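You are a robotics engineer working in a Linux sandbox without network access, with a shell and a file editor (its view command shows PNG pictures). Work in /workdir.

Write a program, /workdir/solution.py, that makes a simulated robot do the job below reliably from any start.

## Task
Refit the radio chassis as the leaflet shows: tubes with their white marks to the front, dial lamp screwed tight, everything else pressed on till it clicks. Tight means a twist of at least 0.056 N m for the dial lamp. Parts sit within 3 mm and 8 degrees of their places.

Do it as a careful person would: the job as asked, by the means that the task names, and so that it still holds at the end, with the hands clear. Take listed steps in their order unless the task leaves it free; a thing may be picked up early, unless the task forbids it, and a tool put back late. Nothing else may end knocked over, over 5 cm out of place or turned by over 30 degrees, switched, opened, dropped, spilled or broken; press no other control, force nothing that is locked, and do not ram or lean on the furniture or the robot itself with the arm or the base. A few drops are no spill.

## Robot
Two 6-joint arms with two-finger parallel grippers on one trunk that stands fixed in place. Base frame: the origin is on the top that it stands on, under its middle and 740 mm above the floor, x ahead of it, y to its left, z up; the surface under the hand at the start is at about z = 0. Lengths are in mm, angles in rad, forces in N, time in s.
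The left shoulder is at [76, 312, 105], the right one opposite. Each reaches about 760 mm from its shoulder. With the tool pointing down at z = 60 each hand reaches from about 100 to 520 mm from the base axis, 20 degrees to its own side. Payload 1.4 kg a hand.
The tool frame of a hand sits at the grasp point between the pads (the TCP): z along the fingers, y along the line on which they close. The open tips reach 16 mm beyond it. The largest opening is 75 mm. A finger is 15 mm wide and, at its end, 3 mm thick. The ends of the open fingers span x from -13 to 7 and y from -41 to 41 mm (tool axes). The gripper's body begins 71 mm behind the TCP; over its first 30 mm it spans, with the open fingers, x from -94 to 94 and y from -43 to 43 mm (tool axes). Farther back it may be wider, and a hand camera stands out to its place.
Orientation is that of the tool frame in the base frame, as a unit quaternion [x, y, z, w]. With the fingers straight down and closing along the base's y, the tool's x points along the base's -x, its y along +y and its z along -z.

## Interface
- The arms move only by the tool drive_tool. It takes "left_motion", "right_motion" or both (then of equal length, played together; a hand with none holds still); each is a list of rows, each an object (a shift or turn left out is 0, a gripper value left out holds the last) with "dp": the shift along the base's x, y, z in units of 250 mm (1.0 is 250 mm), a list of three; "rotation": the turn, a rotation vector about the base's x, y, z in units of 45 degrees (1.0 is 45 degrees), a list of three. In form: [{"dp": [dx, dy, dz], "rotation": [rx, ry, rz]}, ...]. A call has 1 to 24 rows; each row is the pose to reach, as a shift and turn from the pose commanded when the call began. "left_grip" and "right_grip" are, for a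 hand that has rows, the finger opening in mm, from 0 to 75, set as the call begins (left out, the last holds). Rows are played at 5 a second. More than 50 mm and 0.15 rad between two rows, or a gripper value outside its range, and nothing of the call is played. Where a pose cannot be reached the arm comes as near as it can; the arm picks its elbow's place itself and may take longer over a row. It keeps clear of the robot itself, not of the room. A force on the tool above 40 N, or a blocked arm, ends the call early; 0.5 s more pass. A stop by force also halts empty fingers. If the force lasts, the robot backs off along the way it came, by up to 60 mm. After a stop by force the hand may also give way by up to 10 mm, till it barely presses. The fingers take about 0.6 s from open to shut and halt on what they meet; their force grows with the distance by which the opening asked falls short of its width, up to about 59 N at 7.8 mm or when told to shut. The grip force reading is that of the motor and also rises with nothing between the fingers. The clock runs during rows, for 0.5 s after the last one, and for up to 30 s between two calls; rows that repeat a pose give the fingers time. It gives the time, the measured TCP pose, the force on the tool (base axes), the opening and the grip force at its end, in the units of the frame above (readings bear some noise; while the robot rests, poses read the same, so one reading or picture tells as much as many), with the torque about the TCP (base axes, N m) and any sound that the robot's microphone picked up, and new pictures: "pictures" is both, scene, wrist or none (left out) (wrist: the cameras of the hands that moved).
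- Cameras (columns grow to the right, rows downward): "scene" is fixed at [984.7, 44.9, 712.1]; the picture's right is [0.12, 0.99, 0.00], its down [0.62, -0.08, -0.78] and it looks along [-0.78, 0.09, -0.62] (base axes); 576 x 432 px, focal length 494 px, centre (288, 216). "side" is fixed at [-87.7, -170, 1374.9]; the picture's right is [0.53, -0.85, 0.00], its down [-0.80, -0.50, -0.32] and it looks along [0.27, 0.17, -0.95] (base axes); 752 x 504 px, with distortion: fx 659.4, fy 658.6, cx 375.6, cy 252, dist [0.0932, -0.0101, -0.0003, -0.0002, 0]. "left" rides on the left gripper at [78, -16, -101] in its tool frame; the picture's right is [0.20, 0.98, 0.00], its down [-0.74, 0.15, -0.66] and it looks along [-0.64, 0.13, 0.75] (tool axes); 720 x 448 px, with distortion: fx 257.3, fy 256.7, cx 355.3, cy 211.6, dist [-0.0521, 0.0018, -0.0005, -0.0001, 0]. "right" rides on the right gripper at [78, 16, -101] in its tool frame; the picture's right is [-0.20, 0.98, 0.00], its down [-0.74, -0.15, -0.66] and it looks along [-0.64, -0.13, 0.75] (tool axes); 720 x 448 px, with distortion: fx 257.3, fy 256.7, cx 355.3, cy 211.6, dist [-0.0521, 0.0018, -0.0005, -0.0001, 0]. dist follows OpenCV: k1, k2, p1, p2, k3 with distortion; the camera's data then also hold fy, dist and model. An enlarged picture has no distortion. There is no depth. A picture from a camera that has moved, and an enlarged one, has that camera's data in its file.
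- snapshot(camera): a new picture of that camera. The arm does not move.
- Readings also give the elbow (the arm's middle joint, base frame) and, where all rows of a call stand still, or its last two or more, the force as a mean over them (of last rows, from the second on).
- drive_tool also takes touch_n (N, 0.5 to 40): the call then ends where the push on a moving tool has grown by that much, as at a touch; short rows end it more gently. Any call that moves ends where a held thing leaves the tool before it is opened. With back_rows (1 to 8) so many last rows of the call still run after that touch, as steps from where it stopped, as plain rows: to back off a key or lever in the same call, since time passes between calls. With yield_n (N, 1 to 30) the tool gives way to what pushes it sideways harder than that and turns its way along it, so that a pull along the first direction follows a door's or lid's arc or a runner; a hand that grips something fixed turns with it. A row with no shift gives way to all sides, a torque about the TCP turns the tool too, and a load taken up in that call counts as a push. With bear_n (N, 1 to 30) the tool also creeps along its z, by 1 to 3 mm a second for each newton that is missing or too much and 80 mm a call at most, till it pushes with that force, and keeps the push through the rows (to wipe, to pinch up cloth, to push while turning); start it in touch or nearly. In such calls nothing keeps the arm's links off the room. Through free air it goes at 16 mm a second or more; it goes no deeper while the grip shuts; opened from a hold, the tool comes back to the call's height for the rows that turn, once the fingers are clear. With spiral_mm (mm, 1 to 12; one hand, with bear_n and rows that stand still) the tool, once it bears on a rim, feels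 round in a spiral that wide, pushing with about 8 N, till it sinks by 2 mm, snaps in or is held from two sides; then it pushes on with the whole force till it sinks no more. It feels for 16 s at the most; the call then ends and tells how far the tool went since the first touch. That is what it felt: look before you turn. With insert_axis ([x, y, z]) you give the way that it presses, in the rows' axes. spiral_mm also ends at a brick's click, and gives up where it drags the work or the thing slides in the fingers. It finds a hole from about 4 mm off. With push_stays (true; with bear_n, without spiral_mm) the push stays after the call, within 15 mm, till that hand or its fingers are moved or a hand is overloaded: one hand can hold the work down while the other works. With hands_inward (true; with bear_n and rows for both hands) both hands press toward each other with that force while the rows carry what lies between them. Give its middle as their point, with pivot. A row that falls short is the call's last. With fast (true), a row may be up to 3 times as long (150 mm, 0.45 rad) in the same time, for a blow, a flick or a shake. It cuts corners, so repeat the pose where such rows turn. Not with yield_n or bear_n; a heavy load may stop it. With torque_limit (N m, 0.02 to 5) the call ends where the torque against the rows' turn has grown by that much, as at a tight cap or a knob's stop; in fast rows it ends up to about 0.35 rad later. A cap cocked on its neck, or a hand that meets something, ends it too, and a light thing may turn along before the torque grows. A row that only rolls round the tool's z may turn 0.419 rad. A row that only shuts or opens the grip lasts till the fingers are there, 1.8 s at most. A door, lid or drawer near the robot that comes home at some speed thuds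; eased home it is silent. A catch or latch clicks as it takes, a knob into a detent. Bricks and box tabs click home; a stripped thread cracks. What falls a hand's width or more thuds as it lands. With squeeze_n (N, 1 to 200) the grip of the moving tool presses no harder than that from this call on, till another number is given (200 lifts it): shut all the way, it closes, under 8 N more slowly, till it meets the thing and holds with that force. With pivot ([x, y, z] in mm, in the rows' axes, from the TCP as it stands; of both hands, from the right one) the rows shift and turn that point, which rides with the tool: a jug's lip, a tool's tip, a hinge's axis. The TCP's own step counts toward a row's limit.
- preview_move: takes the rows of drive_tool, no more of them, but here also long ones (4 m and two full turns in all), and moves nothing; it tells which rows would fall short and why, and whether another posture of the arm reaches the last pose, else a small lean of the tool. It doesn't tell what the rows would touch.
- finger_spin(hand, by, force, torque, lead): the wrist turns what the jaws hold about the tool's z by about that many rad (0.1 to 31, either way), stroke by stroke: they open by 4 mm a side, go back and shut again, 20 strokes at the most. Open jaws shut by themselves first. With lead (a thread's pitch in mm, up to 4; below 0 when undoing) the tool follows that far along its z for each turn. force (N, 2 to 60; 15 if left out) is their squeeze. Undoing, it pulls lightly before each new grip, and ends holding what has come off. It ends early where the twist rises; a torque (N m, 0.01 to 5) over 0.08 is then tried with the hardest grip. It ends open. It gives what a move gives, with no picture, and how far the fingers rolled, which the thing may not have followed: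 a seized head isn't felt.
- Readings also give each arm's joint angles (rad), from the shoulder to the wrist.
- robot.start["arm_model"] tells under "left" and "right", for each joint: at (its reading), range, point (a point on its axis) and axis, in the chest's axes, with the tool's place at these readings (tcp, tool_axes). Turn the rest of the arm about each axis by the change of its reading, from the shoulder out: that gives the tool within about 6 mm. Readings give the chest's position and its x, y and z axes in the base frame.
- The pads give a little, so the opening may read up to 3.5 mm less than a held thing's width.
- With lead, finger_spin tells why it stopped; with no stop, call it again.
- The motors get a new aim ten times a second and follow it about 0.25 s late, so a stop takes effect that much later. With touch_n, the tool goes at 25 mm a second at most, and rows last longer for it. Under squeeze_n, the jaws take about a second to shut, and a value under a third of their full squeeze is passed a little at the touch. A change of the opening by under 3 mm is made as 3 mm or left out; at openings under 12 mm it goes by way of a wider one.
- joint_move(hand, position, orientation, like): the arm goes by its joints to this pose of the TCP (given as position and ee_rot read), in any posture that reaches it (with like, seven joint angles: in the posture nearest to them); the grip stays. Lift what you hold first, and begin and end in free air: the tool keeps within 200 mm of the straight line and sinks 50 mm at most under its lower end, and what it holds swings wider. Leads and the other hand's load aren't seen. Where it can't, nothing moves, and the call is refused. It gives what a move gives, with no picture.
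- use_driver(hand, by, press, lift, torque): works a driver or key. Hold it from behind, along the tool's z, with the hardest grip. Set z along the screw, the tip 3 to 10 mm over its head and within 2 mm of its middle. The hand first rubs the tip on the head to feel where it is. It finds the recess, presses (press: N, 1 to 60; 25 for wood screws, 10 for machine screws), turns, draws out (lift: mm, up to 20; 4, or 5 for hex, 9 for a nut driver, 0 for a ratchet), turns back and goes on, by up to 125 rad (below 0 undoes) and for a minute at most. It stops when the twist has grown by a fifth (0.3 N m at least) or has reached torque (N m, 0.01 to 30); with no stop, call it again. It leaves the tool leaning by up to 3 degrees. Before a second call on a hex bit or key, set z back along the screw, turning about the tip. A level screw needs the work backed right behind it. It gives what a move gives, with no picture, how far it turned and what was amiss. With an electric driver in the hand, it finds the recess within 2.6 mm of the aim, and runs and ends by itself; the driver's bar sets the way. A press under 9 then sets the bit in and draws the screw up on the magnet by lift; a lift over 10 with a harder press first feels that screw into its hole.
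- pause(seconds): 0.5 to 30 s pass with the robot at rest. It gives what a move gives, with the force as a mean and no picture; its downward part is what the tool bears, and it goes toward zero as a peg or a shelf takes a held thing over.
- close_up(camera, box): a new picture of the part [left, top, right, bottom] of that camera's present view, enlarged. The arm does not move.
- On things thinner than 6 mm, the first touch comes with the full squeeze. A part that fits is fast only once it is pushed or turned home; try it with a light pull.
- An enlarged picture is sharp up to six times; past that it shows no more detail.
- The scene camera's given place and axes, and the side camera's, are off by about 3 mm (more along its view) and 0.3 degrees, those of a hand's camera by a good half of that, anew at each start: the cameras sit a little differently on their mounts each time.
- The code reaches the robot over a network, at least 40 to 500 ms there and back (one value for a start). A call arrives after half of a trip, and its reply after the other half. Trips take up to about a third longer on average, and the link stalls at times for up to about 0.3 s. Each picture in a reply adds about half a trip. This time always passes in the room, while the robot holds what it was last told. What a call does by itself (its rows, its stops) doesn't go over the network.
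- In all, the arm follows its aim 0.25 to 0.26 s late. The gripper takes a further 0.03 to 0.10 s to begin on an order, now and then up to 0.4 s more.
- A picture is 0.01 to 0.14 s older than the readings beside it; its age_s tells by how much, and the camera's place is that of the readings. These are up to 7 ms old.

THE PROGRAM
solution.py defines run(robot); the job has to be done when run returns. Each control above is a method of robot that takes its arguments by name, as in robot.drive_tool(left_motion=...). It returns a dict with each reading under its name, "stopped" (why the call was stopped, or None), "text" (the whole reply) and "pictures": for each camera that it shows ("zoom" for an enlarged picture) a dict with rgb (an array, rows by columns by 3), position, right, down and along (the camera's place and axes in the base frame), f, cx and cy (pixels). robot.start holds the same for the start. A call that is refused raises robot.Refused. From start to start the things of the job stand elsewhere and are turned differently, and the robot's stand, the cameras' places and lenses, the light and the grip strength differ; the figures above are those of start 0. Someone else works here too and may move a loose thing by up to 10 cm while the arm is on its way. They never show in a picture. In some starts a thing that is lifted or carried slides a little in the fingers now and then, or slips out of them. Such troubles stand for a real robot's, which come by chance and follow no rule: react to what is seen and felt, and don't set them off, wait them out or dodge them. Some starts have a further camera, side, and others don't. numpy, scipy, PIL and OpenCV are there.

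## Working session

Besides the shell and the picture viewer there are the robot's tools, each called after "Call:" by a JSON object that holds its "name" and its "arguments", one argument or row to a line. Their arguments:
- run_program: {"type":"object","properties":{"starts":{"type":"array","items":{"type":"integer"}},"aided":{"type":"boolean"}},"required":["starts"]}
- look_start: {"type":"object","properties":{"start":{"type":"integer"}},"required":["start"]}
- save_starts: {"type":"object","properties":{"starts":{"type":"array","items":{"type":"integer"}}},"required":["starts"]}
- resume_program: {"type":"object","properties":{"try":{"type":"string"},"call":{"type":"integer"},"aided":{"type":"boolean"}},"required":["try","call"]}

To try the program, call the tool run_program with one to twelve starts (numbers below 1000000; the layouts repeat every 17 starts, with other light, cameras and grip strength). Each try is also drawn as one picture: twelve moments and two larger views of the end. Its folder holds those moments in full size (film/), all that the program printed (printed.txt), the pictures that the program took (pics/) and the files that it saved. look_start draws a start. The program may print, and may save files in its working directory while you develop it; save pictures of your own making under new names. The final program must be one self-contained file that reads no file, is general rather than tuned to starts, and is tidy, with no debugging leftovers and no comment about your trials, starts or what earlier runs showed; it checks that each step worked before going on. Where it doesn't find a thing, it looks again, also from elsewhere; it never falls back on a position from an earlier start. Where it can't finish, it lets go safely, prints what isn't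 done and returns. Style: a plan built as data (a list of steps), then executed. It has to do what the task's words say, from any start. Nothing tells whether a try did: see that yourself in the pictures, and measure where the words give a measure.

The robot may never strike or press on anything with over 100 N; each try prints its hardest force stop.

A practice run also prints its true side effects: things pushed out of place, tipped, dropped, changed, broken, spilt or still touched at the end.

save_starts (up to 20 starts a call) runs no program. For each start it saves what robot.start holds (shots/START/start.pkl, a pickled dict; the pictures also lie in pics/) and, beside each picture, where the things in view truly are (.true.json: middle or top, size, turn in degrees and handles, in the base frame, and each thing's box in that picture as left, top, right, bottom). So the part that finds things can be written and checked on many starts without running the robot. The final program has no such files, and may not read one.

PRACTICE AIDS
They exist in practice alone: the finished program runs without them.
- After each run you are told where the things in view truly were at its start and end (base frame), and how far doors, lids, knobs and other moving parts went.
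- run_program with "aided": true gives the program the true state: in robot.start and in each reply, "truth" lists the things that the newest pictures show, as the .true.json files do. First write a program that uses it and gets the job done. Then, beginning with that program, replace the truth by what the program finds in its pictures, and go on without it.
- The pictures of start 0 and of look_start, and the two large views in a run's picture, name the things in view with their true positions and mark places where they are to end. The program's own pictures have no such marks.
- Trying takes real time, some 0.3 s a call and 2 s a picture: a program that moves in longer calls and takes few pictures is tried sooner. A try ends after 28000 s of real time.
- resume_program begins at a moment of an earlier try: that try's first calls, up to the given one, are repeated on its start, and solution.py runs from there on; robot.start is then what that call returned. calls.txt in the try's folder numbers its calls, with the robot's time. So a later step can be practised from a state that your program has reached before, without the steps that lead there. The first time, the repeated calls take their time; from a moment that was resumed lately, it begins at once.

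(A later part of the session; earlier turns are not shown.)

```bash
cd /workdir; cat src/60_world.py src/62_search.py src/63_locate.py
```

```text
# ---------------------------------------------------------------- what is known of the table


class Part(Body):
    def __init__(self, kind, pose):
        super().__init__(PART_SHAPES[kind], pose)
        self.kind, self.spec = kind, KINDS[kind]
        self.views = []  # recent pictures of it where it is now
        self.inspected, self.inspections = False, 0  # whether and how often it has just been seen from close by
        self.keyed = False  # its pose also tells where its mark is
        self.fitted = False

    @property
    def middle(self):
        return apply(self.pose, np.array([0, 0, self.shape.high[2] / 2]))


class World:
    def __init__(self):
        not_found_yet = shift(x=5000)
        self.board, self.chassis, self.leaflet = (
            Body(shape(), not_found_yet) for shape in (board_shape, chassis_shape, leaflet_shape))
        self.robot = [Body(robot_shape(side), np.eye(4)) for side in SIDES.values()]
        self.radio, self.parts = [self.board, self.chassis], []
        self.failed_tools = []  # arms and poses of their tools that have not worked

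    @property
    def fixtures(self):
        return [self.board, self.chassis, self.leaflet]

    def bodies(self, without=None):
        return self.fixtures + [part for part in self.parts if part is not without]

    def loose(self, kind=None):
        return [part for part in self.parts if not part.fitted and kind in (None, part.kind)]

    def missing(self, kind):
        return KINDS[kind].count - sum(part.kind == kind for part in self.parts)

    def seat(self, kind, place):
        return self.chassis.pose @ shift(*place, KINDS[kind].seat)

    def mistrust(self, arm, tools):
        """A cost for the poses of an arm's tool that are like ones that have not worked."""
        misses = [difference(tool, tools) for other, tool in self.failed_tools if other is arm]
        return sum(3.0 * (norm(miss[:, :3]) < 30) * (norm(miss[:, 3:]) < 25 * DEG) for miss in misses)

    def may_roll_off(self, part):
        """Whether a part lies on its side with its middle at or beyond the edge of what bears it."""
        (x, y, z), a = part.middle, spread(0, 2 * np.pi, 0.8)
        lowest = self.floor(x + 8 * np.cos(a), y + 8 * np.sin(a)).min()
        return lean(part.pose) > 45 * DEG and z - part.shape.high[0] > lowest + 3

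    def floor(self, x, y):
        """The height of the table or of the fixture on it."""
        points = stack(x, y, 110)
        for _ in range(12):
            points[..., 2] -= distance_to(self.fixtures, points)
        return points[..., 2]

    def freedom(self, part, slack):
        """How closely the place where a part rests ties its pose, as an information matrix."""
        if lean(part.pose) < 6 * DEG:
            x, y, z = apply(part.pose, part.shape.skin(8)).T
            floor = self.floor(x, y)
            if np.ptp(floor) < 1 or floor.min() > z.min() + 5:
                return certainty(slack, slack, 0.3, 0.004, 0.004, 0.001)
        return certainty(slack, slack, 0.5 * slack, *[0.04 * slack] * 3)

    def free_spots(self, part, radius, apart):
        """Points of the table or the felt with a level and empty circle around them, the nearest first."""
        x, y = grid(np.arange(130, 500, 20), np.arange(-500, 600, 20))
        a = spread(0, 2 * np.pi, 0.8)
        around = self.floor(x[:, None] + radius * np.cos(a), y[:, None] + radius * np.sin(a))
        spots = stack(x, y, around.mean(1))
        free = distance_to(self.bodies(part), spots + (0, 0, radius + 5)) > radius + 4
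        free &= (np.ptp(around, axis=1) < 1) & (spots[:, 2] < FELT + 1) & (np.hypot(x - 60, np.abs(y) - 300) > 170)
        chosen = np.zeros((0, 3))
        for spot in sorted(spots[free], key=lambda spot: norm(spot - (300, 0.7 * part.middle[1], 0))):
            if (norm(chosen - spot) > apart).all():
                chosen = np.vstack([chosen, spot])
        return chosen

    def upright_rests(self, part):
        if part.kind in RACK_HOLES:
            holes = [self.board.pose @ shift(*at, 12) for at in RACK_HOLES[part.kind]]
            others = [other for other in self.parts if other is not part]
            return [hole for hole in holes if distance_to(others, origin(hole) + (0, 0, 25)) > 15]
        return list(shift(*self.free_spots(part, 30, 50).T))

    def lying_rests(self, part):
        radius, length = part.shape.high[[0, 2]]
        return [shift(*spot + (0, 0, radius)) @ turn("z", yaw) @ turn("y", 90 * DEG) @ shift(z=-length / 2)
                for spot in self.free_spots(part, min(length / 2 + 15, 52), 75)[:12]
                for yaw in spread(0, 2 * np.pi, 45 * DEG)]
# ---------------------------------------------------------------- finding parts in pictures

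CELL = 5.0
TABLE_X, TABLE_Y = np.arange(10, 720, CELL), np.arange(-640, 740, CELL)
AROUND = spread(0, 2 * np.pi, 3 * DEG)


def colour_shares(tones, colour):
    """How likely the tones are of this colour, and how likely of the table, the felt or the wood."""
    def likelihood(name):
        mean, deviation = COLOURS[name]
        return np.exp(-0.5 * norm((tones - mean) / deviation) ** 2) / np.prod(deviation)

    own, plain = likelihood(colour), sum(likelihood(name) for name in ("table", "felt", "wood"))
    return own / (own + plain + 10), plain / (own + plain + 10)


def on_ring(part, radius, height, angles):
    points = stack(radius * np.cos(angles), radius * np.sin(angles), height)
    return apply(part.pose, points.reshape(-1, 3)).reshape(points.shape)


def colour_contrast(views, part, bodies):
    """How much more of the part's colour lies inside its outline than just outside."""
    inside, outside = [np.zeros(10)], [np.zeros(10)]
    skin = apply(part.pose, part.shape.skin(4))
    for view in views:
        corners = skin[cv2.convexHull(np.float32(view.project(skin)), returnPoints=False)[:, 0]]
        spokes = np.linspace(corners, np.roll(corners, 1, 0), 3, endpoint=False).reshape(-1, 3) - part.middle
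        for found, spoke in ((inside, 0.3 * spokes), (inside, 0.8 * spokes), (outside, spokes + 3.5 * unit(spokes))):
            points = part.middle + spoke
            found.append(colour_shares(view.tones(points[view.sees(points, bodies)]), part.spec.colour)[0])
    return np.concatenate(inside).mean() - np.concatenate(outside).mean()


def shade_contrast(views, part, bodies):
    """How well the part's tones bear out that its ends are the right way round."""
    found = [np.zeros(30)]
    for view in views:
        for *pair, change in part.spec.shades:
            points = np.array([on_ring(part, *ring, AROUND) for ring in pair])
            sight = unit(origin(view.pose) - points[1])
            facing = (sight * unit(points[1] - on_ring(part, 0, pair[1][1], AROUND))).sum(1) > 0.5
            seen = facing & view.sees(points[0], [part, *bodies]) & view.sees(points[1], bodies)
            found.append(np.diff(view.tones(points)[:, seen] @ change, axis=0)[0])
    return np.concatenate(found).mean()


def read_mark(views, part, bodies):
    """By what angle a tube's white mark is off its -x side, and how sure that is."""
    angles, flank = np.arange(-180, 180) * DEG, 11
    radius, height = np.array(part.spec.mark).T[..., None]
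    total, weight = np.zeros(len(angles)), np.zeros(len(angles))
    for view in views:
        fit = register([view], [part], bodies, part.middle, certainty(1, 1, 0.3, 0.003, 0.003, 0.001), (1.5, 1, 0.8))
        points = on_ring(Body(part.shape, fit.move @ part.pose), radius, height, angles + np.pi)
        eye = origin(inverse(part.pose) @ view.pose)
        frontal = np.maximum(np.cos(angles + np.pi - np.arctan2(eye[1], eye[0])) - 0.55, 0) / 0.45
        sharp = view.focal[0] / norm(eye) * min(1, 2 * norm(eye[:2]) / norm(eye))
        light = ndimage.uniform_filter1d(view.tones(points)[..., 2], 7, mode="wrap")
        ridge = light - (np.roll(light, flank, 1) + np.roll(light, -flank, 1)) / 2
        seen = view.sees(points.reshape(-1, 3), bodies).reshape(light.shape) * frontal * sharp ** 2
        total, weight = total + (seen * ridge).mean(0), weight + seen.mean(0)
    score = total / (weight + 0.1)
    near = (score.argmax() + np.arange(-6, 7)) % len(angles)
    peak = np.maximum(score[near] - 0.6 * score.max(), 1e-9)
    return wrap(angles[near[6]] + peak @ np.arange(-6, 7) * DEG / peak.sum()), total[near[6]] * (score.max() > 0.3)


class Search:
    """Looks for loose parts all over the table: colours suggest places, outlines decide."""

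    def __init__(self, world, views):
        views = [copy(view).hide([apply(world.board.pose, BOARD_LABEL)], 2) for view in views]
        self.world, self.views = world, views
        x, y = grid(TABLE_X, TABLE_Y)
        self.floor = stack(x, y, world.floor(x, y))
        self.cells = self.floor + (0, 0, 14)
        self.weights, self.tones = np.zeros((len(views), len(x))), np.zeros((len(views), len(x), 3))
        usual = np.where(self.floor[:, 2:] < 1, COLOURS["table"][0], COLOURS["felt"][0])
        for view, weight, tones in zip(views, self.weights, self.tones):
            away = norm(self.cells - origin(view.pose))
            seen = (away < 560) & (self.floor[:, 2] < PLATE + 2)
            seen[seen] = view.sees(self.cells[seen], world.bodies() + world.robot)
            plain = seen & (self.floor[:, 2] < FELT + 1)
            if plain.sum() > 300:
                cast = view.cast + np.median(view.tones(self.cells[plain]) - usual[plain], 0)
                view.cast = cast.clip((-0.1, -0.1, -0.5), (0.1, 0.1, 0.5))
            weight[seen], tones[seen] = (300 / np.maximum(away[seen], 180)) ** 3, view.tones(self.cells[seen])

    def votes(self, colour, radius):
        """How well each cell suits the middle of a patch of this colour with plain surroundings."""
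        def blurred(values, width):
            return ndimage.gaussian_filter(values.reshape(len(TABLE_X), -1), width / CELL).ravel()

        free = distance_to(self.world.bodies() + self.world.robot, self.cells, 6) > 5
        weights = free * (self.floor[:, 2] < FELT + 1) * self.weights / (self.weights.sum(0) + 0.1)
        own, plain = ((share * weights).sum(0) for share in colour_shares(self.tones, colour))
        surround = blurred(plain, 2.5 * radius) / (blurred(weights.sum(0), 2.5 * radius) + 0.02)
        return blurred(own, 0.5 * radius) * np.clip(3 * surround - 0.9, 0, 1)

    def best_views(self, point):
        weights = self.weights[:, norm(self.cells[:, :2] - point[:2]) < 25].mean(1)
        return [self.views[i] for i in np.argsort(-weights)[:4] if weights[i] > 0.2 * weights.max()]

    def judge(self, kind, pose):
        """Fit a part to the pictures from this pose on, and score the result."""
        part, others = Part(kind, pose), self.world.bodies() + self.world.robot
        part.views = self.best_views(part.middle)
        fit = register(part.views, [part], others, part.middle, self.world.freedom(part, 4), (4, 2.5, 1.5, 1))
        part.pose, support = fit.move @ pose, fit.quality * fit.count / (fit.count + 6)
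        if support < 0.4:
            return 0, part
        colour, shade = colour_contrast(part.views, part, others), shade_contrast(part.views, part, others)
        return support + 0.4 * colour + 0.5 * np.clip(shade, -0.2, 0.2) + 0.08 * min(part.pose[2, 2], 0), part

    def in_racks(self, kind, count):
        holes = [self.world.board.pose @ shift(*at, 12) for at in RACK_HOLES.get(kind, [])]
        found = [self.judge(kind, hole) for hole in holes if distance_to(self.world.parts, origin(hole) + (0, 0, 25)) > 5]
        return [(score, part) for score, part in found if score > np.mean(part.spec.showing)]

    def around(self, kind, cells):
        """The best fit of the part with its middle over one of these cells."""
        shape, views = PART_SHAPES[kind], self.best_views(self.cells[cells].mean(0))
        tilts = (0, 90, 180) if np.ptp(self.floor[cells, 2]) < 2 else (0, 28, 90, 180)
        turns = np.vstack([turn("z", spread(0, 2 * np.pi, 14 / (1 + shape.high[2] * np.sin(tilt)))) @ turn("y", tilt)
                           for tilt in np.array(tilts) * DEG]) @ shift(z=-shape.high[2] / 2)
        turns = shift(z=-apply(turns, shape.skin(4))[..., 2].min(1)) @ turns
        poses = (shift(*self.floor[cells].T)[:, None] @ turns).reshape(-1, 4, 4)
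        totals, counts = sum((np.array(edge_scores(view, shape, poses, 2, 2)) for view in views), np.zeros((2, 1)))
        scores, found = totals / (counts + 10 * len(views) + 1) + np.zeros(len(poses)), []
        for _ in range(4):
            best = poses[scores.argmax()]
            found.append(self.judge(kind, best))
            scores[poses[:, :3, 2] @ best[:3, 2] > np.cos(25 * DEG)] = -np.inf
        _, part = max(found, key=lambda candidate: candidate[0])
        if lean(part.pose) > 45 * DEG:
            found.append(self.judge(kind, part.pose @ shift(z=2 * shape.belly) @ turn("x", np.pi)))
        return max(found, key=lambda candidate: candidate[0])

    def on_table(self, kind, count):
        radius, _, length = PART_SHAPES[kind].high
        votes, found = self.votes(KINDS[kind].colour, radius), []
        for _ in range(count + 3):
            if votes.max() < 0.2:
                break
            away = norm(self.cells[:, :2] - self.cells[votes.argmax(), :2])
            score, part = self.around(kind, np.flatnonzero((away < length / 2 + 6) & (votes > 0.4 * votes.max())))
            votes[away < radius + 5] = 0
            if score > part.spec.showing[0]:
                votes[distance_to([part], self.cells, 11) < 10] = 0
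                found.append((score, part))
        return found

    def find(self, kind, count):
        """Add up to so many parts of this kind to the world; tell how many are still missing."""
        for candidates in (self.in_racks, self.on_table):
            for _, part in sorted(candidates(kind, count) if count else [], key=lambda found: -found[0]):
                if count and distance_to(self.world.parts, part.middle) > 5:
                    self.world.parts.append(part)
                    count -= 1
        return count

    def again(self, part):
        """Find a known part anew close to where it was; tell whether it is there."""
        self.world.parts.remove(part)
        cells = np.flatnonzero(norm(self.cells[:, :2] - part.middle[:2]) < 13)
        (kept, same), (score, other) = self.judge(part.kind, part.pose), self.around(part.kind, cells)
        self.world.parts.append(part)
        if kept + 0.05 > score:
            score, part.pose = kept, same.pose
        else:
            part.pose, part.keyed = other.pose, False
        return score > part.spec.showing[1]

    def confirms(self, part):
        """False if the views show a part's place well and the part is not in it."""
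        views = [view for view in self.views if norm(origin(view.pose) - part.middle) < 380]
        fit = register(views, [part], self.world.bodies(part) + self.world.robot, part.middle,
                       self.world.freedom(part, 3), (3, 2, 1.5, 1))
        return fit.quality > 0.35 or fit.count < 30

    def worth_a_look(self, kinds, near, tried):
        """A point where a missing part's colour shows, or else one that the views have not shown well."""
        lack = (self.floor[:, 2] < PLATE + 2) / (1 + (2 * self.weights.sum(0)) ** 2)
        lack = ndimage.gaussian_filter(lack.reshape(len(TABLE_X), -1), 45 / CELL, mode="constant").ravel()
        appeal = 0.6 * lack / (1 + norm(self.cells[:, :2] - near[:2]) / 200)
        appeal += np.max([self.votes(KINDS[kind].colour, PART_SHAPES[kind].high[0]) for kind in kinds], 0)
        for point in tried:
            appeal *= 1 - 0.75 * np.exp(-(norm(self.cells - point) / 70) ** 2)
        return self.cells[appeal.argmax()]
# ---------------------------------------------------------------- finding the board, the chassis and the leaflet


def flattened(pose):
    return shift(*origin(pose)[:2]) @ turn("z", heading(pose))


def locate(views, shapes, guess, ranges, step):
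    """The pose on the table, within these ranges of x, y and turn, at which the shapes' edges show best."""
    for blur, thin in ((3, 5), (1.5, 2)):
        x, y, yaw = grid(*[spread(-half, half, s) for half, s in zip(ranges, (step, step, step / 260))])
        poses = guess @ shift(x, y) @ turn("z", yaw)
        guess = poses[sum(edge_scores(view, shape, poses, blur, thin)[0] for view in views for shape in shapes).argmax()]
        ranges, step = (1.5 * step, 1.5 * step, 1.5 * step / 260), step / 3
    return guess


def settle(views, body, others, slack=5):
    """Fit a thing that stands on the table to the pictures."""
    fit = register(views, [body], others, origin(body.pose), certainty(slack, slack, 1, 0.002, 0.002, slack / 200))
    body.pose = flattened(fit.move @ body.pose)
    return fit


def locate_radio(view, world):
    """Find the board and the chassis in a fixed camera's picture; tell how well they fit."""
    board, chassis = world.board, world.chassis
    board.pose = locate([view], [board.shape, chassis.shape], shift(350, 0), (170, 350, 0.3), 10)
    settle([view], board, [])
    chassis.pose = locate([view], [chassis.shape], board.pose, (100, 110, 0.25), 7)
    fit = register([view], [chassis], [], origin(view.pose), certainty(5, 5, 5, 0.006, 0.006, 0.006))
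    view.pose = inverse(fit.move) @ view.pose
    return min(settle([view], chassis, []).quality, settle([view], board, [chassis]).quality)
```

```bash
cd /workdir; cat src/70_sight.py src/75_scout.py
```

```text
# ---------------------------------------------------------------- looking

WIDE = (6, 4, 2.5, 1.5, 1, 0.8)
CLOSE = (3, 2, 1.5, 1, 0.8)
POOR_FIT = 0.35


class Eyes:
    """Takes pictures and keeps the arms and the world in step with them."""

    def __init__(self, link, world):
        self.link, self.world = link, world

    def picture(self, camera):
        picture = self.link.call("snapshot", camera=camera)["pictures"][camera]
        return View(picture, camera_pose(picture))

    def look(self, arm):
        """A view from the hand's camera, placed by the edges of the board and the chassis."""
        view, model = self.picture(arm.side), arm.model
        tool = model.tool(arm.q, arm.strain)
        view.pose, view.posture = tool @ model.camera_mount(), (arm, arm.q, arm.strain)
        view.hide([apply(tool, hull) for hull in hand_hulls(arm.opening)], 3)
        doubt = model.uncertainty(arm.q, arm.strain)
        if np.diag(doubt)[3:].max() > 0.012 ** 2:
            turns = stack(*grid(spread(-0.135, 0.135, 0.01), spread(-0.135, 0.135, 0.01), spread(-0.075, 0.075, 0.03)))
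            moves = motion(np.c_[0 * turns, rotate(view.pose, turns)], origin(view.pose))
            scores = sum(edge_scores(view, mark.shape, moves @ mark.pose, 1.5, 3)[0] for mark in self.world.radio)
            self.place(view, inverse(moves[scores.argmax()]) @ view.pose, certainty(10, 10, 10, 0.06, 0.06, 0.06))
        else:
            self.place(view, view.pose, np.linalg.inv(9 * doubt))
        arm.trim = view.pose @ inverse(model.tool(arm.q, arm.strain) @ model.camera_mount())
        if arm.load:
            arm.load.pose = arm.tool @ inverse(arm.grasp)
        return view

    def place(self, view, guess, prior):
        """Find the view's pose from a guess, and let its arm learn from it."""
        (arm, q, strain), world = view.posture, self.world
        others = [*world.parts, world.leaflet, arm.robot]
        fit = register([view.moved(guess)], world.radio, others, origin(guess), prior, WIDE)
        if fit.quality > 0.45 and fit.count > 40:
            view.pose = inverse(fit.move) @ guess
            arm.model.learn(q, strain, view.pose, fit.information)
            arm.robot.pose = shift(*arm.model.terms[18:20])
        return fit

    def recalibrate(self, views):
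        """Correct the board's pose beside the chassis, and then the views and what the arms have learnt."""
        (board, chassis), loose = self.world.radio, certainty(8, 8, 8, 0.03, 0.03, 0.03)
        information, pull, about = certainty(10, 10, 0.01, 1e-5, 1e-5, 0.03), np.zeros(6), origin(board.pose)
        for view in views:
            view.posture[0].model.fixes.clear()
            fits = [register([view], [body], self.world.radio, about, loose, WIDE) for body in (chassis, board)]
            if min(fit.quality for fit in fits) > 0.45:
                weight = np.linalg.inv(sum(np.linalg.inv(fit.information + loose) for fit in fits))
                information += weight
                pull += weight @ difference(*[fit.move @ board.pose for fit in fits])
        board.pose = flattened(motion(np.linalg.solve(information, pull), about) @ board.pose)
        for view in views:
            self.place(view, view.pose, loose)

    def refit(self, part, views, prior, about=None):
        """Correct a part's pose if the views show it there; tell whether they do."""
        about = part.middle if about is None else about
        fit = register(views, [part], self.world.bodies(part), about, prior, CLOSE)
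        if fit.quality > POOR_FIT:
            part.pose = fit.move @ part.pose
        return fit.quality > POOR_FIT or fit.count < 12

    def check(self, part, view):
        """Correct where a resting part is; its height is better known than one view could tell."""
        if not self.refit(part, [view], certainty(2.5, 2.5, 0.1, 0.004, 0.004, 0.03 * np.sin(lean(part.pose)) + 0.001)):
            part.inspected = False
            raise Setback(f"the {part.spec.name} is not where it was")

    @staticmethod
    def slip_prior(tool):
        """A part slides downward in the fingers, or turns about the line on which they close."""
        return certainty(0.4, 0.4, 1.2, 1, 1, 1) + certainty(9, 0.7, 9, 0.004, 0.012, 0.004, axes=tool)

    def check_load(self, arm):
        """Look at the held part and correct the grasp."""
        view, part = self.look(arm), arm.load
        if arm.empty:
            raise Setback(f"the {part.spec.name} has left the fingers")
        part.views = [view] + [old.moved(view.pose) for old in part.views[:1]]
        part.pose = arm.tool @ inverse(arm.first_grasp)
        self.refit(part, part.views, self.slip_prior(arm.tool), origin(arm.tool))
        arm.grasp = inverse(part.pose) @ arm.tool

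    def better_grasp(self, arm, rival=None):
        """A grasp, this one or any, that the last view of the held part shows much better than the known one."""
        part, view, tool = arm.load, arm.load.views[0], arm.tool
        if rival is None:
            x, z, pitch = grid(spread(-21, 21, 2), spread(-21, 21, 2), spread(-0.6, 0.6, 0.07))
            poses = tool @ shift(x, 0, z) @ turn("y", pitch) @ inverse(arm.grasp)
            totals, counts = edge_scores(view, part.shape, poses, 2, 2)
            sideways = norm(rotate(tool, stack(x, 0, z))[:, :2])
            rival = inverse(poses[(totals / (counts + 10) - 0.003 * sideways).argmax()]) @ tool
        poses = tool @ inverse(np.array([arm.grasp, rival]))
        fits = [register([view], [Body(part.shape, pose)], self.world.bodies(part), origin(tool),
                         self.slip_prior(tool) / 4, CLOSE) for pose in poses]
        known, other = (fit.quality * fit.count / (fit.count + 10) for fit in fits)
        return inverse(fits[1].move @ poses[1]) @ tool if other > max(known + 0.1, POOR_FIT) else None
# ---------------------------------------------------------------- moving about and finding things

CEILING = Body(Shape().block((0, -900, 0), (900, 900, 125)), np.eye(4))  # no loose part stands higher
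BEHIND_BOARD = Shape().block((145, -900, 0), (600, 900, 270), slope=LEAFLET_SLOPE)  # where the leaflet may be
SURVEY = {"left": [(0, 100, 49), (0, -20, 49), (20, 330, 30), (-20, 300, 30), (-190, 150, 0), (170, 200, 0)],
          "right": [(0, -100, 49), (0, -150, 30), (0, -320, 9), (-170, -300, 0), (170, -330, 0), (-190, -80, 0),
                    (170, -60, 0)]}  # points of the board's frame


class Arms(list):
    """Both arms: one works while the other is parked."""

    def __init__(self, link, world):
        super().__init__(Arm(link, side) for side in SIDES)
        self.world = world

    def swing(self, arm, q, opening, unseen):
        bodies = [*self.world.bodies(arm.load), *unseen]
        self.world.failed_tools.append((arm, arm.model.tool(q)))
        arm.follow(plan_path(arm, bodies, q, opening or arm.opening), FAST, grip=opening)
        self.world.failed_tools.pop()

    def park(self, unseen=(), but=None):
        for arm in self:
            if arm is not but and not arm.parked:
                self.swing(arm, arm.rest, None, unseen)

    def travel(self, arm, q, opening=None, unseen=()):
        self.park(unseen, arm)
        self.swing(arm, q, opening, unseen)


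class Scout:
    """Finds the things on the table and keeps track of the loose parts."""

    def __init__(self, arms, eyes, world):
        self.arms, self.eyes, self.world = arms, eyes, world
        self.tried = []  # where it has looked in vain for what is missing

    def view_of(self, target, distance, way=(0, 0, -1), earlier=(), unseen=(), arms=None):
        """A list with a new view of the target; it is empty if no arm can get one."""
        options = [(*plan_viewpoint(arm, self.world, unseen, target, distance, way, earlier), arm)
                   for arm in arms or self.arms]
        _, q, arm = min(options, key=lambda option: option[0])
        if q is None:
            return []
        self.arms.travel(arm, q, 75, unseen)
        return [self.eyes.look(arm)]

    def find_radio(self):
        """Locate the board and the chassis from afar; return the view that shows them best."""
        def located(camera):
            view = self.eyes.picture(camera)
            return locate_radio(view, self.world), view, self.world.board.pose, self.world.chassis.pose

        self.arms.park([CEILING])
        found = [located(camera) for camera in self.eyes.link.robot.start["pictures"] if camera not in SIDES]
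        for arm in self.arms:
            if max(quality for quality, *_ in found) < POOR_FIT:
                self.arms.travel(arm, arm.rest * (-0.3, 1, 1, 1, 1, 1), unseen=[CEILING])
                found.append(located(arm.side))
        _, view, self.world.board.pose, self.world.chassis.pose = max(found, key=lambda result: result[0])
        return view

    def survey(self):
        """Find the radio, the leaflet and the parts."""
        world, views = self.world, []
        overview = self.find_radio()
        unseen = [CEILING, Body(BEHIND_BOARD, world.board.pose)]
        for arm in self.arms:
            arm.model.forget()
            for count, target in enumerate(np.array(SURVEY[arm.side], float), 1):
                views += self.view_of(apply(world.board.pose, target), 290, earlier=views, unseen=unseen, arms=[arm])
                if count in (2, len(SURVEY[arm.side])):
                    self.eyes.recalibrate(views)
            if len(arm.model.fixes) < 3:
                raise Setback("the radio was not found")
        world.leaflet.pose = locate([overview, *views], [world.leaflet.shape], world.board.pose @ shift(210),
                                    (110, 330, 0.4), 10)
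        settle([overview, *views], world.leaflet, world.radio)
        self.seek(views, KINDS, origin(world.board.pose))

    def seek(self, views, kinds, near):
        """Look around, beginning near this point, until no part of these kinds is missing."""
        for _ in range(12):
            search = Search(self.world, views)
            kinds = [kind for kind in kinds if search.find(kind, self.world.missing(kind))]
            if not kinds:
                return self.tried.clear()
            self.tried.append(search.worth_a_look(kinds, near, self.tried))
            views = views + self.view_of(self.tried[-1], 260, earlier=views, unseen=[CEILING])

    def inspect(self, part):
        """Look at a loose part from close by, and at whether its neighbours are still where they were."""
        if lean(part.pose) > 60 * DEG:
            bearings = heading(part.pose @ turn("y", -90 * DEG)) + np.array([0, 180]) * DEG
        elif part.spec.mark:
            bearings = heading(part.pose) + np.array([-20, 20]) * DEG
        else:
            bearings = np.array([-50, 50]) * DEG
        views = []
        for bearing in bearings + (0, 90, -90, 180)[part.inspections % 4] * DEG:
            way = np.cos(bearing), np.sin(bearing), -1 if part.spec.mark else -1.5
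            views += self.view_of(part.middle, 210, way, views)
        part.inspections += 1
        search = Search(self.world, views)
        lost = [other for other in self.world.loose() if other is not part and not search.confirms(other)]
        if not search.again(part):
            lost.append(part)
        elif part.spec.mark and lean(part.pose) < 20 * DEG:
            angle, sureness = read_mark(views, part, self.world.bodies(part))
            if sureness > 0.12:
                part.pose, part.keyed = part.pose @ turn("z", angle), True
            part.inspected = part.keyed
        else:
            part.inspected = True
        if lost:
            self.world.parts[:] = [other for other in self.world.parts if other not in lost]
            self.seek(views, {other.kind for other in lost}, lost[-1].middle)
```

```bash
cd /workdir; cat src/80_job.py
```

```text
# ---------------------------------------------------------------- handling the parts

KEY_IN_THE_WAY = 6.5  # a tube that stays higher above its seat has to be turned
WIGGLES = np.array([5, -5, 10, -10, 15, -15]) * DEG
AIMS = [(0, 0), (0, 0), (1.8, 0), (-1.8, 0), (0, 1.8), (0, -1.8)]  # beside a place, along and across the line of sight
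LAMP_TWIST = 0.085  # N m beyond the wrist's own friction
LAMP_SQUEEZES = (12, 21)  # the fingers slip on the tight lamp before its thread suffers
LAMP_THREAD = 1.6 / (2 * np.pi)  # mm for each rad


def squeezed(part, height, tool):
    """A part's pose once fingers that closed on it at this height have brought it between them and square."""
    held, across, axis = apply(part.pose, np.array([0, 0, height])), tool[:3, 1], part.pose[:3, 2]
    aside, skew = (origin(tool) - held) @ across, across @ axis
    step = np.r_[across * (aside - np.clip(aside, -2, 2)), np.cross(across, axis) * skew * (abs(skew) < 0.7)]
    return motion(step, held) @ part.pose


class Fitter:
    """Carries the parts to the chassis and makes them fast."""

    def __init__(self, robot):
        self.link, self.world = Link(robot), World()
        self.arms, self.eyes = Arms(self.link, self.world), Eyes(self.link, self.world)
        self.scout = Scout(self.arms, self.eyes, self.world)
        self.carry, self.lost_at, self.secured = None, None, []

    def survey(self):
        self.scout.survey()

    def secure(self):
        """Take away from the board's edge what the least jolt might set rolling, the most tilted first."""
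        if self.carry:
            self.deliver()
        for part in sorted(self.world.loose(), key=lambda part: -abs(part.pose[2, 2])):
            if part in self.world.parts and part not in self.secured and self.world.may_roll_off(part):
                self.secured.append(part)
                self.scout.inspect(part)
                if part.inspected and self.world.may_roll_off(part):
                    self.take(part, self.plan(part, self.world.seat(part.kind, PLACES[part.kind][0]), due=False))
                    self.deliver()

    def fit(self, kind, place):
        """Bring a part of this kind to its place, setting it down and taking it anew where that is needed."""
        for _ in range(6):
            if not self.carry:
                self.pick(kind, self.world.seat(kind, place))
            if self.deliver():
                return
        raise Setback("no grasp fits its place")

    def pick(self, kind, seat):
        for _ in range(8):
            if not self.world.loose(kind) or self.lost_at is not None:
                self.scout.seek([], [kind], origin(seat) if self.lost_at is None else self.lost_at)
                self.lost_at = None
            if not self.world.loose(kind):
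                break
            carry, part = min(((self.plan(part, seat), part) for part in self.world.loose(kind)),
                              key=lambda option: option[0].cost)
            if part.inspected:
                return self.take(part, carry)
            self.scout.inspect(part)
        raise Setback(f"no {KINDS[kind].name} was found to take")

    def plan(self, part, seat, due=True):
        """A tube that has fallen over goes back to its rack first, where its mark can be read."""
        if part.spec.mark and not part.keyed and lean(part.pose) > 20 * DEG:
            seat = self.world.upright_rests(part)[0]
        carry = plan_carry(self.arms, self.world, part, seat, due)
        if carry.cost > RESCUE_COST + CARRY_COST:
            carry = min(carry, plan_rescue(self.arms, self.world, part, seat), key=lambda carry: carry.cost)
        return carry

    def roomy_opening(self, arm, part, tool, width):
        """The opening at which the fingers have the most room between the part and its neighbours."""
        q, bodies = arm.solve(tool)[0][None], self.world.bodies(part)
        return max(np.minimum(width + 2 * np.array([3.5, FINGER_GAP, 7, 10]), 75),
                   key=lambda opening: min(arm.clearance(q, bodies, opening)[0] + 2, (opening - width) / 2))

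    def reach(self, part, carry):
        """Bring the open fingers around the part."""
        arm, lift = carry.arm, lift_of(part, part.pose)
        opening = self.roomy_opening(arm, part, part.pose @ carry.grasp, carry.hold[2])
        self.arms.travel(arm, arm.solve(backed_off(part.pose @ carry.grasp, lift))[0], opening)
        arm.resync()
        self.eyes.check(part, self.eyes.look(arm))
        tool = part.pose @ carry.grasp
        arm.line(backed_off(tool, lift - 10), backed_off(tool, 1))
        self.close_in(part, carry, 2.5)

    def close_in(self, part, carry, tolerance):
        arm = carry.arm
        for _ in range(3):
            self.eyes.check(part, self.eyes.look(arm))
            if norm(origin(arm.tool) - origin(part.pose @ carry.grasp)) < tolerance:
                break
            arm.line(part.pose @ carry.grasp, pace=SLOW)

    def take(self, part, carry):
        if np.isinf(carry.cost):
            part.inspected = False
            raise Setback(f"no hand can get at the {part.spec.name}")
        arm, (height, _, width) = carry.arm, carry.hold
        for other in self.world.loose():
            other.inspected, other.inspections = False, 0
        self.world.failed_tools.append((arm, part.pose @ carry.grasp))
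        self.reach(part, carry)
        arm.grip(0, rows=2, squeeze_n=200)
        if not -6 < arm.opening - width < 4:
            raise Setback(f"the fingers did not close on the {part.spec.name}")
        view = self.eyes.look(arm)
        part.pose = squeezed(part, height, arm.tool)
        self.eyes.check(part, view)
        arm.grasp = arm.first_grasp = inverse(part.pose) @ arm.tool
        arm.load, part.views, self.carry = part, [], carry
        arm.rise(lift_of(part, part.pose))
        self.world.failed_tools.pop()

    def has_slid(self, arm):
        """Look at the held part in free air; a slip counts if a second view, from higher up, bears it out."""
        self.eyes.check_load(arm)
        grasp = self.eyes.better_grasp(arm)
        if grasp is None:
            return False
        arm.line(shift(z=14) @ arm.tool @ turn("z", 5 * DEG))
        self.eyes.check_load(arm)
        grasp = self.eyes.better_grasp(arm, grasp)
        if grasp is not None:
            arm.grasp = arm.first_grasp = grasp
            arm.load.pose, arm.load.views = arm.tool @ inverse(grasp), arm.load.views[:1]
        return True

    def deliver(self):
        """Bring the held part to the carry's goal and let go; tell whether that was its place on the chassis."""
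        arm, part = self.carry.arm, self.carry.arm.load
        for _ in range(3):
            carry = self.carry = replan_carry(self.arms, self.world, self.carry)
            self.arms.travel(arm, arm.solve(shift(z=lift_of(part, carry.goal)) @ carry.goal @ arm.grasp)[0])
            if not self.has_slid(arm):
                break
        arm.resync()
        self.carry = carry._replace(goal=None, final=False)
        self.world.failed_tools.append((arm, carry.goal @ arm.grasp))
        put = self.press_on if carry.final and part.kind != "lamp" else self.set_down
        x, y, _ = origin(carry.goal) - origin(arm.tool @ arm.model.camera_mount())
        asides = rotate(turn("z", np.arctan2(y, x)), stack(*np.transpose(AIMS), 0))
        if not any(put(arm, shift(*aside) @ carry.goal) for aside in asides):
            raise Setback(f"the {part.spec.name} did not go home")
        self.world.failed_tools.pop()
        arm.load, self.carry = None, None
        part.pose = carry.goal if carry.final else shift(*origin(part.pose)[:2] - origin(carry.goal)[:2]) @ carry.goal
        part.fitted = part.inspected = carry.final
        arm.grip(self.roomy_opening(arm, part, arm.tool, carry.hold[2]), rows=2)
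        arm.rise(lift_of(part, part.pose))
        if carry.final and not self.eyes.refit(part, [self.eyes.look(arm)], certainty(0.5, 0.5, 2, *[0.004] * 3)):
            self.doubt(part)
        return part.fitted

    def doubt(self, part):
        """Look at a fitted part from elsewhere; it counts as loose if it is not at its place."""
        place = part.middle
        self.scout.inspect(part)
        part.fitted = part in self.world.parts and norm(part.middle - place) < 7

    def hover(self, arm, goal, height, tolerance):
        """Hold the part just over this height, lined up so that it sinks onto its place."""
        for _ in range(3):
            arm.line(shift(z=height + 6 - origin(goal)[2]) @ goal @ arm.grasp)
            if not self.has_slid(arm):
                break
        path = jacobian(arm.q, arm.tip)[1]
        drift = path / path[2] * (height - origin(arm.load.pose)[2])
        arm.align(arm.tip, origin(goal) - drift, tolerance)

    def set_down(self, arm, goal):
        """Lower the held part onto the table or into a hole; tell whether it has got there."""
        x, y, z = origin(goal)
        rim = max(z, self.world.floor(np.array([x]), y)[0]) if lean(goal) < 45 * DEG else z
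        self.hover(arm, goal, *((rim, 0.6) if rim > z + 1 else (rim + 3, 5)))
        arm.sink(arm.tip, rim - 2)
        arm.press(goal @ arm.grasp, 2)
        arm.relax()
        self.eyes.check_load(arm)
        return origin(arm.load.pose)[2] < max(z + 6, rim - 3.5)

    def press_on(self, arm, goal):
        """Lower the held part onto its place and press it on; tell whether it has clicked home."""
        part, self.link.sounds = arm.load, ""
        for gate in part.spec.gates:
            if origin(part.pose)[2] > gate - 3 or gate == part.spec.gates[-1]:
                self.hover(arm, goal, gate, 0.6 if gate == part.spec.gates[-1] else 1.2)
        arm.sink(arm.tip, part.spec.gates[-1] - 4)
        try:
            self.push_home(arm, goal)
        except Setback:
            if not self.link.clicked:
                raise
        arm.relax()
        self.eyes.check_load(arm)
        return self.link.clicked and origin(part.pose)[2] < origin(goal)[2] + 4.5

    def push_home(self, arm, goal):
        """Press harder and harder until it clicks, but not while the part stands on the rim of its place."""
        def gap():
            return origin(part.pose)[2] - origin(goal)[2]

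        def push():
            arm.press(shift(z=max(gap() - 4, 0)) @ goal @ turn("z", twist) @ arm.grasp, force)

        part, twist = arm.load, 0
        for force in range(6, part.spec.push + 13, 6):
            if self.link.clicked:
                break
            push()
            if force == 12 and origin(part.pose)[2] > part.spec.gates[-1] - 1:
                break
            if force == 12 and part.keyed:
                for twist in WIGGLES[:(gap() > KEY_IN_THE_WAY) * len(WIGGLES)]:
                    push()
                    if gap() < KEY_IN_THE_WAY:
                        break

    def stroke(self, part, carry, angle):
        """Turn the hand clockwise about the part's axis, and back with open fingers; tell the mean twist."""
        arm, twists = carry.arm, []
        start, screw = arm.tool, (0, 0, -LAMP_THREAD, 0, 0, -1)
        for angles in np.linspace(0, angle, 60).reshape(3, -1):
            arm.follow([arm.joints(motion(np.outer(angles, screw), origin(part.pose)) @ start)], 0.7)
            twists.append(arm.read("ft_torque")[2])
        arm.grip(carry.hold[2] + 20, rows=2)
        arm.follow([arm.joints(part.pose @ turn("z", np.linspace(-angle, 0, 40)) @ carry.grasp)], FAST)
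        self.close_in(part, carry, 1.5)
        return np.mean(twists)

    def tighten(self, kind, place):
        """Screw the lamp down in a light grip, until the twist has stayed high for two strokes."""
        for part in [part for part in self.world.parts if part.kind == kind and part.fitted and not part.inspected]:
            self.doubt(part)
        if self.carry or self.world.loose(kind) or self.world.missing(kind):
            self.fit(kind, place)
        part = next(part for part in self.world.parts if part.kind == kind)
        carry, angle = plan_twist(self.arms, self.world, part)
        self.world.failed_tools.append((carry.arm, part.pose @ carry.grasp))
        self.reach(part, carry)
        friction, twists, (squeeze, hardest) = self.stroke(part, carry, angle), [0, 0], LAMP_SQUEEZES
        while min(twists[-2:]) < LAMP_TWIST:
            if len(twists) * angle > 8 * 2 * np.pi:
                raise Setback(f"the {part.spec.name} does not get tight")
            if min(twists[-2:]) > LAMP_TWIST / 3 and twists[-1] < LAMP_TWIST:
                squeeze = min(squeeze + 3, hardest)
            carry.arm.grip(0, rows=5, squeeze_n=squeeze)
            part.pose = shift(z=max(-LAMP_THREAD * angle, part.spec.seat - origin(part.pose)[2])) @ part.pose
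            twists.append(self.stroke(part, carry, angle) - friction)
        self.world.failed_tools.pop()
        carry.arm.rise(lift_of(part, part.pose))

    def recover(self):
        """Lift the working hand clear, with its part if it still has one."""
        for arm in self.arms:
            if arm.load and arm.empty:
                self.world.parts.remove(arm.load)
                self.lost_at, arm.load, self.carry = arm.load.middle, None, None
            if not arm.parked:
                arm.aim = leading(arm.q, 0)
                arm.resync()
                if not arm.load:
                    arm.grip(min(arm.opening + 14, 75), rows=2)
                if origin(arm.tool)[2] < 170:
                    arm.rise(40)

    def put_away(self):
        """Set down at a free place what is still held."""
        if self.carry:
            self.carry = self.carry._replace(goal=None, final=False)
            self.deliver()

    def withdraw(self):
        """Take both hands away; a part that has found no place is lowered onto what is under it."""
        if self.carry:
            arm, part = self.carry.arm, self.carry.arm.load
            with suppress(Setback):
                for _ in range(8):
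                    gap = distance_to(self.world.bodies(part), apply(part.pose, part.shape.skin(8))).min()
                    arm.line(shift(z=-max(gap, 0)) @ arm.tool, pace=SLOW)
            arm.load, self.carry = None, None
            self.recover()
        self.arms.park()
```

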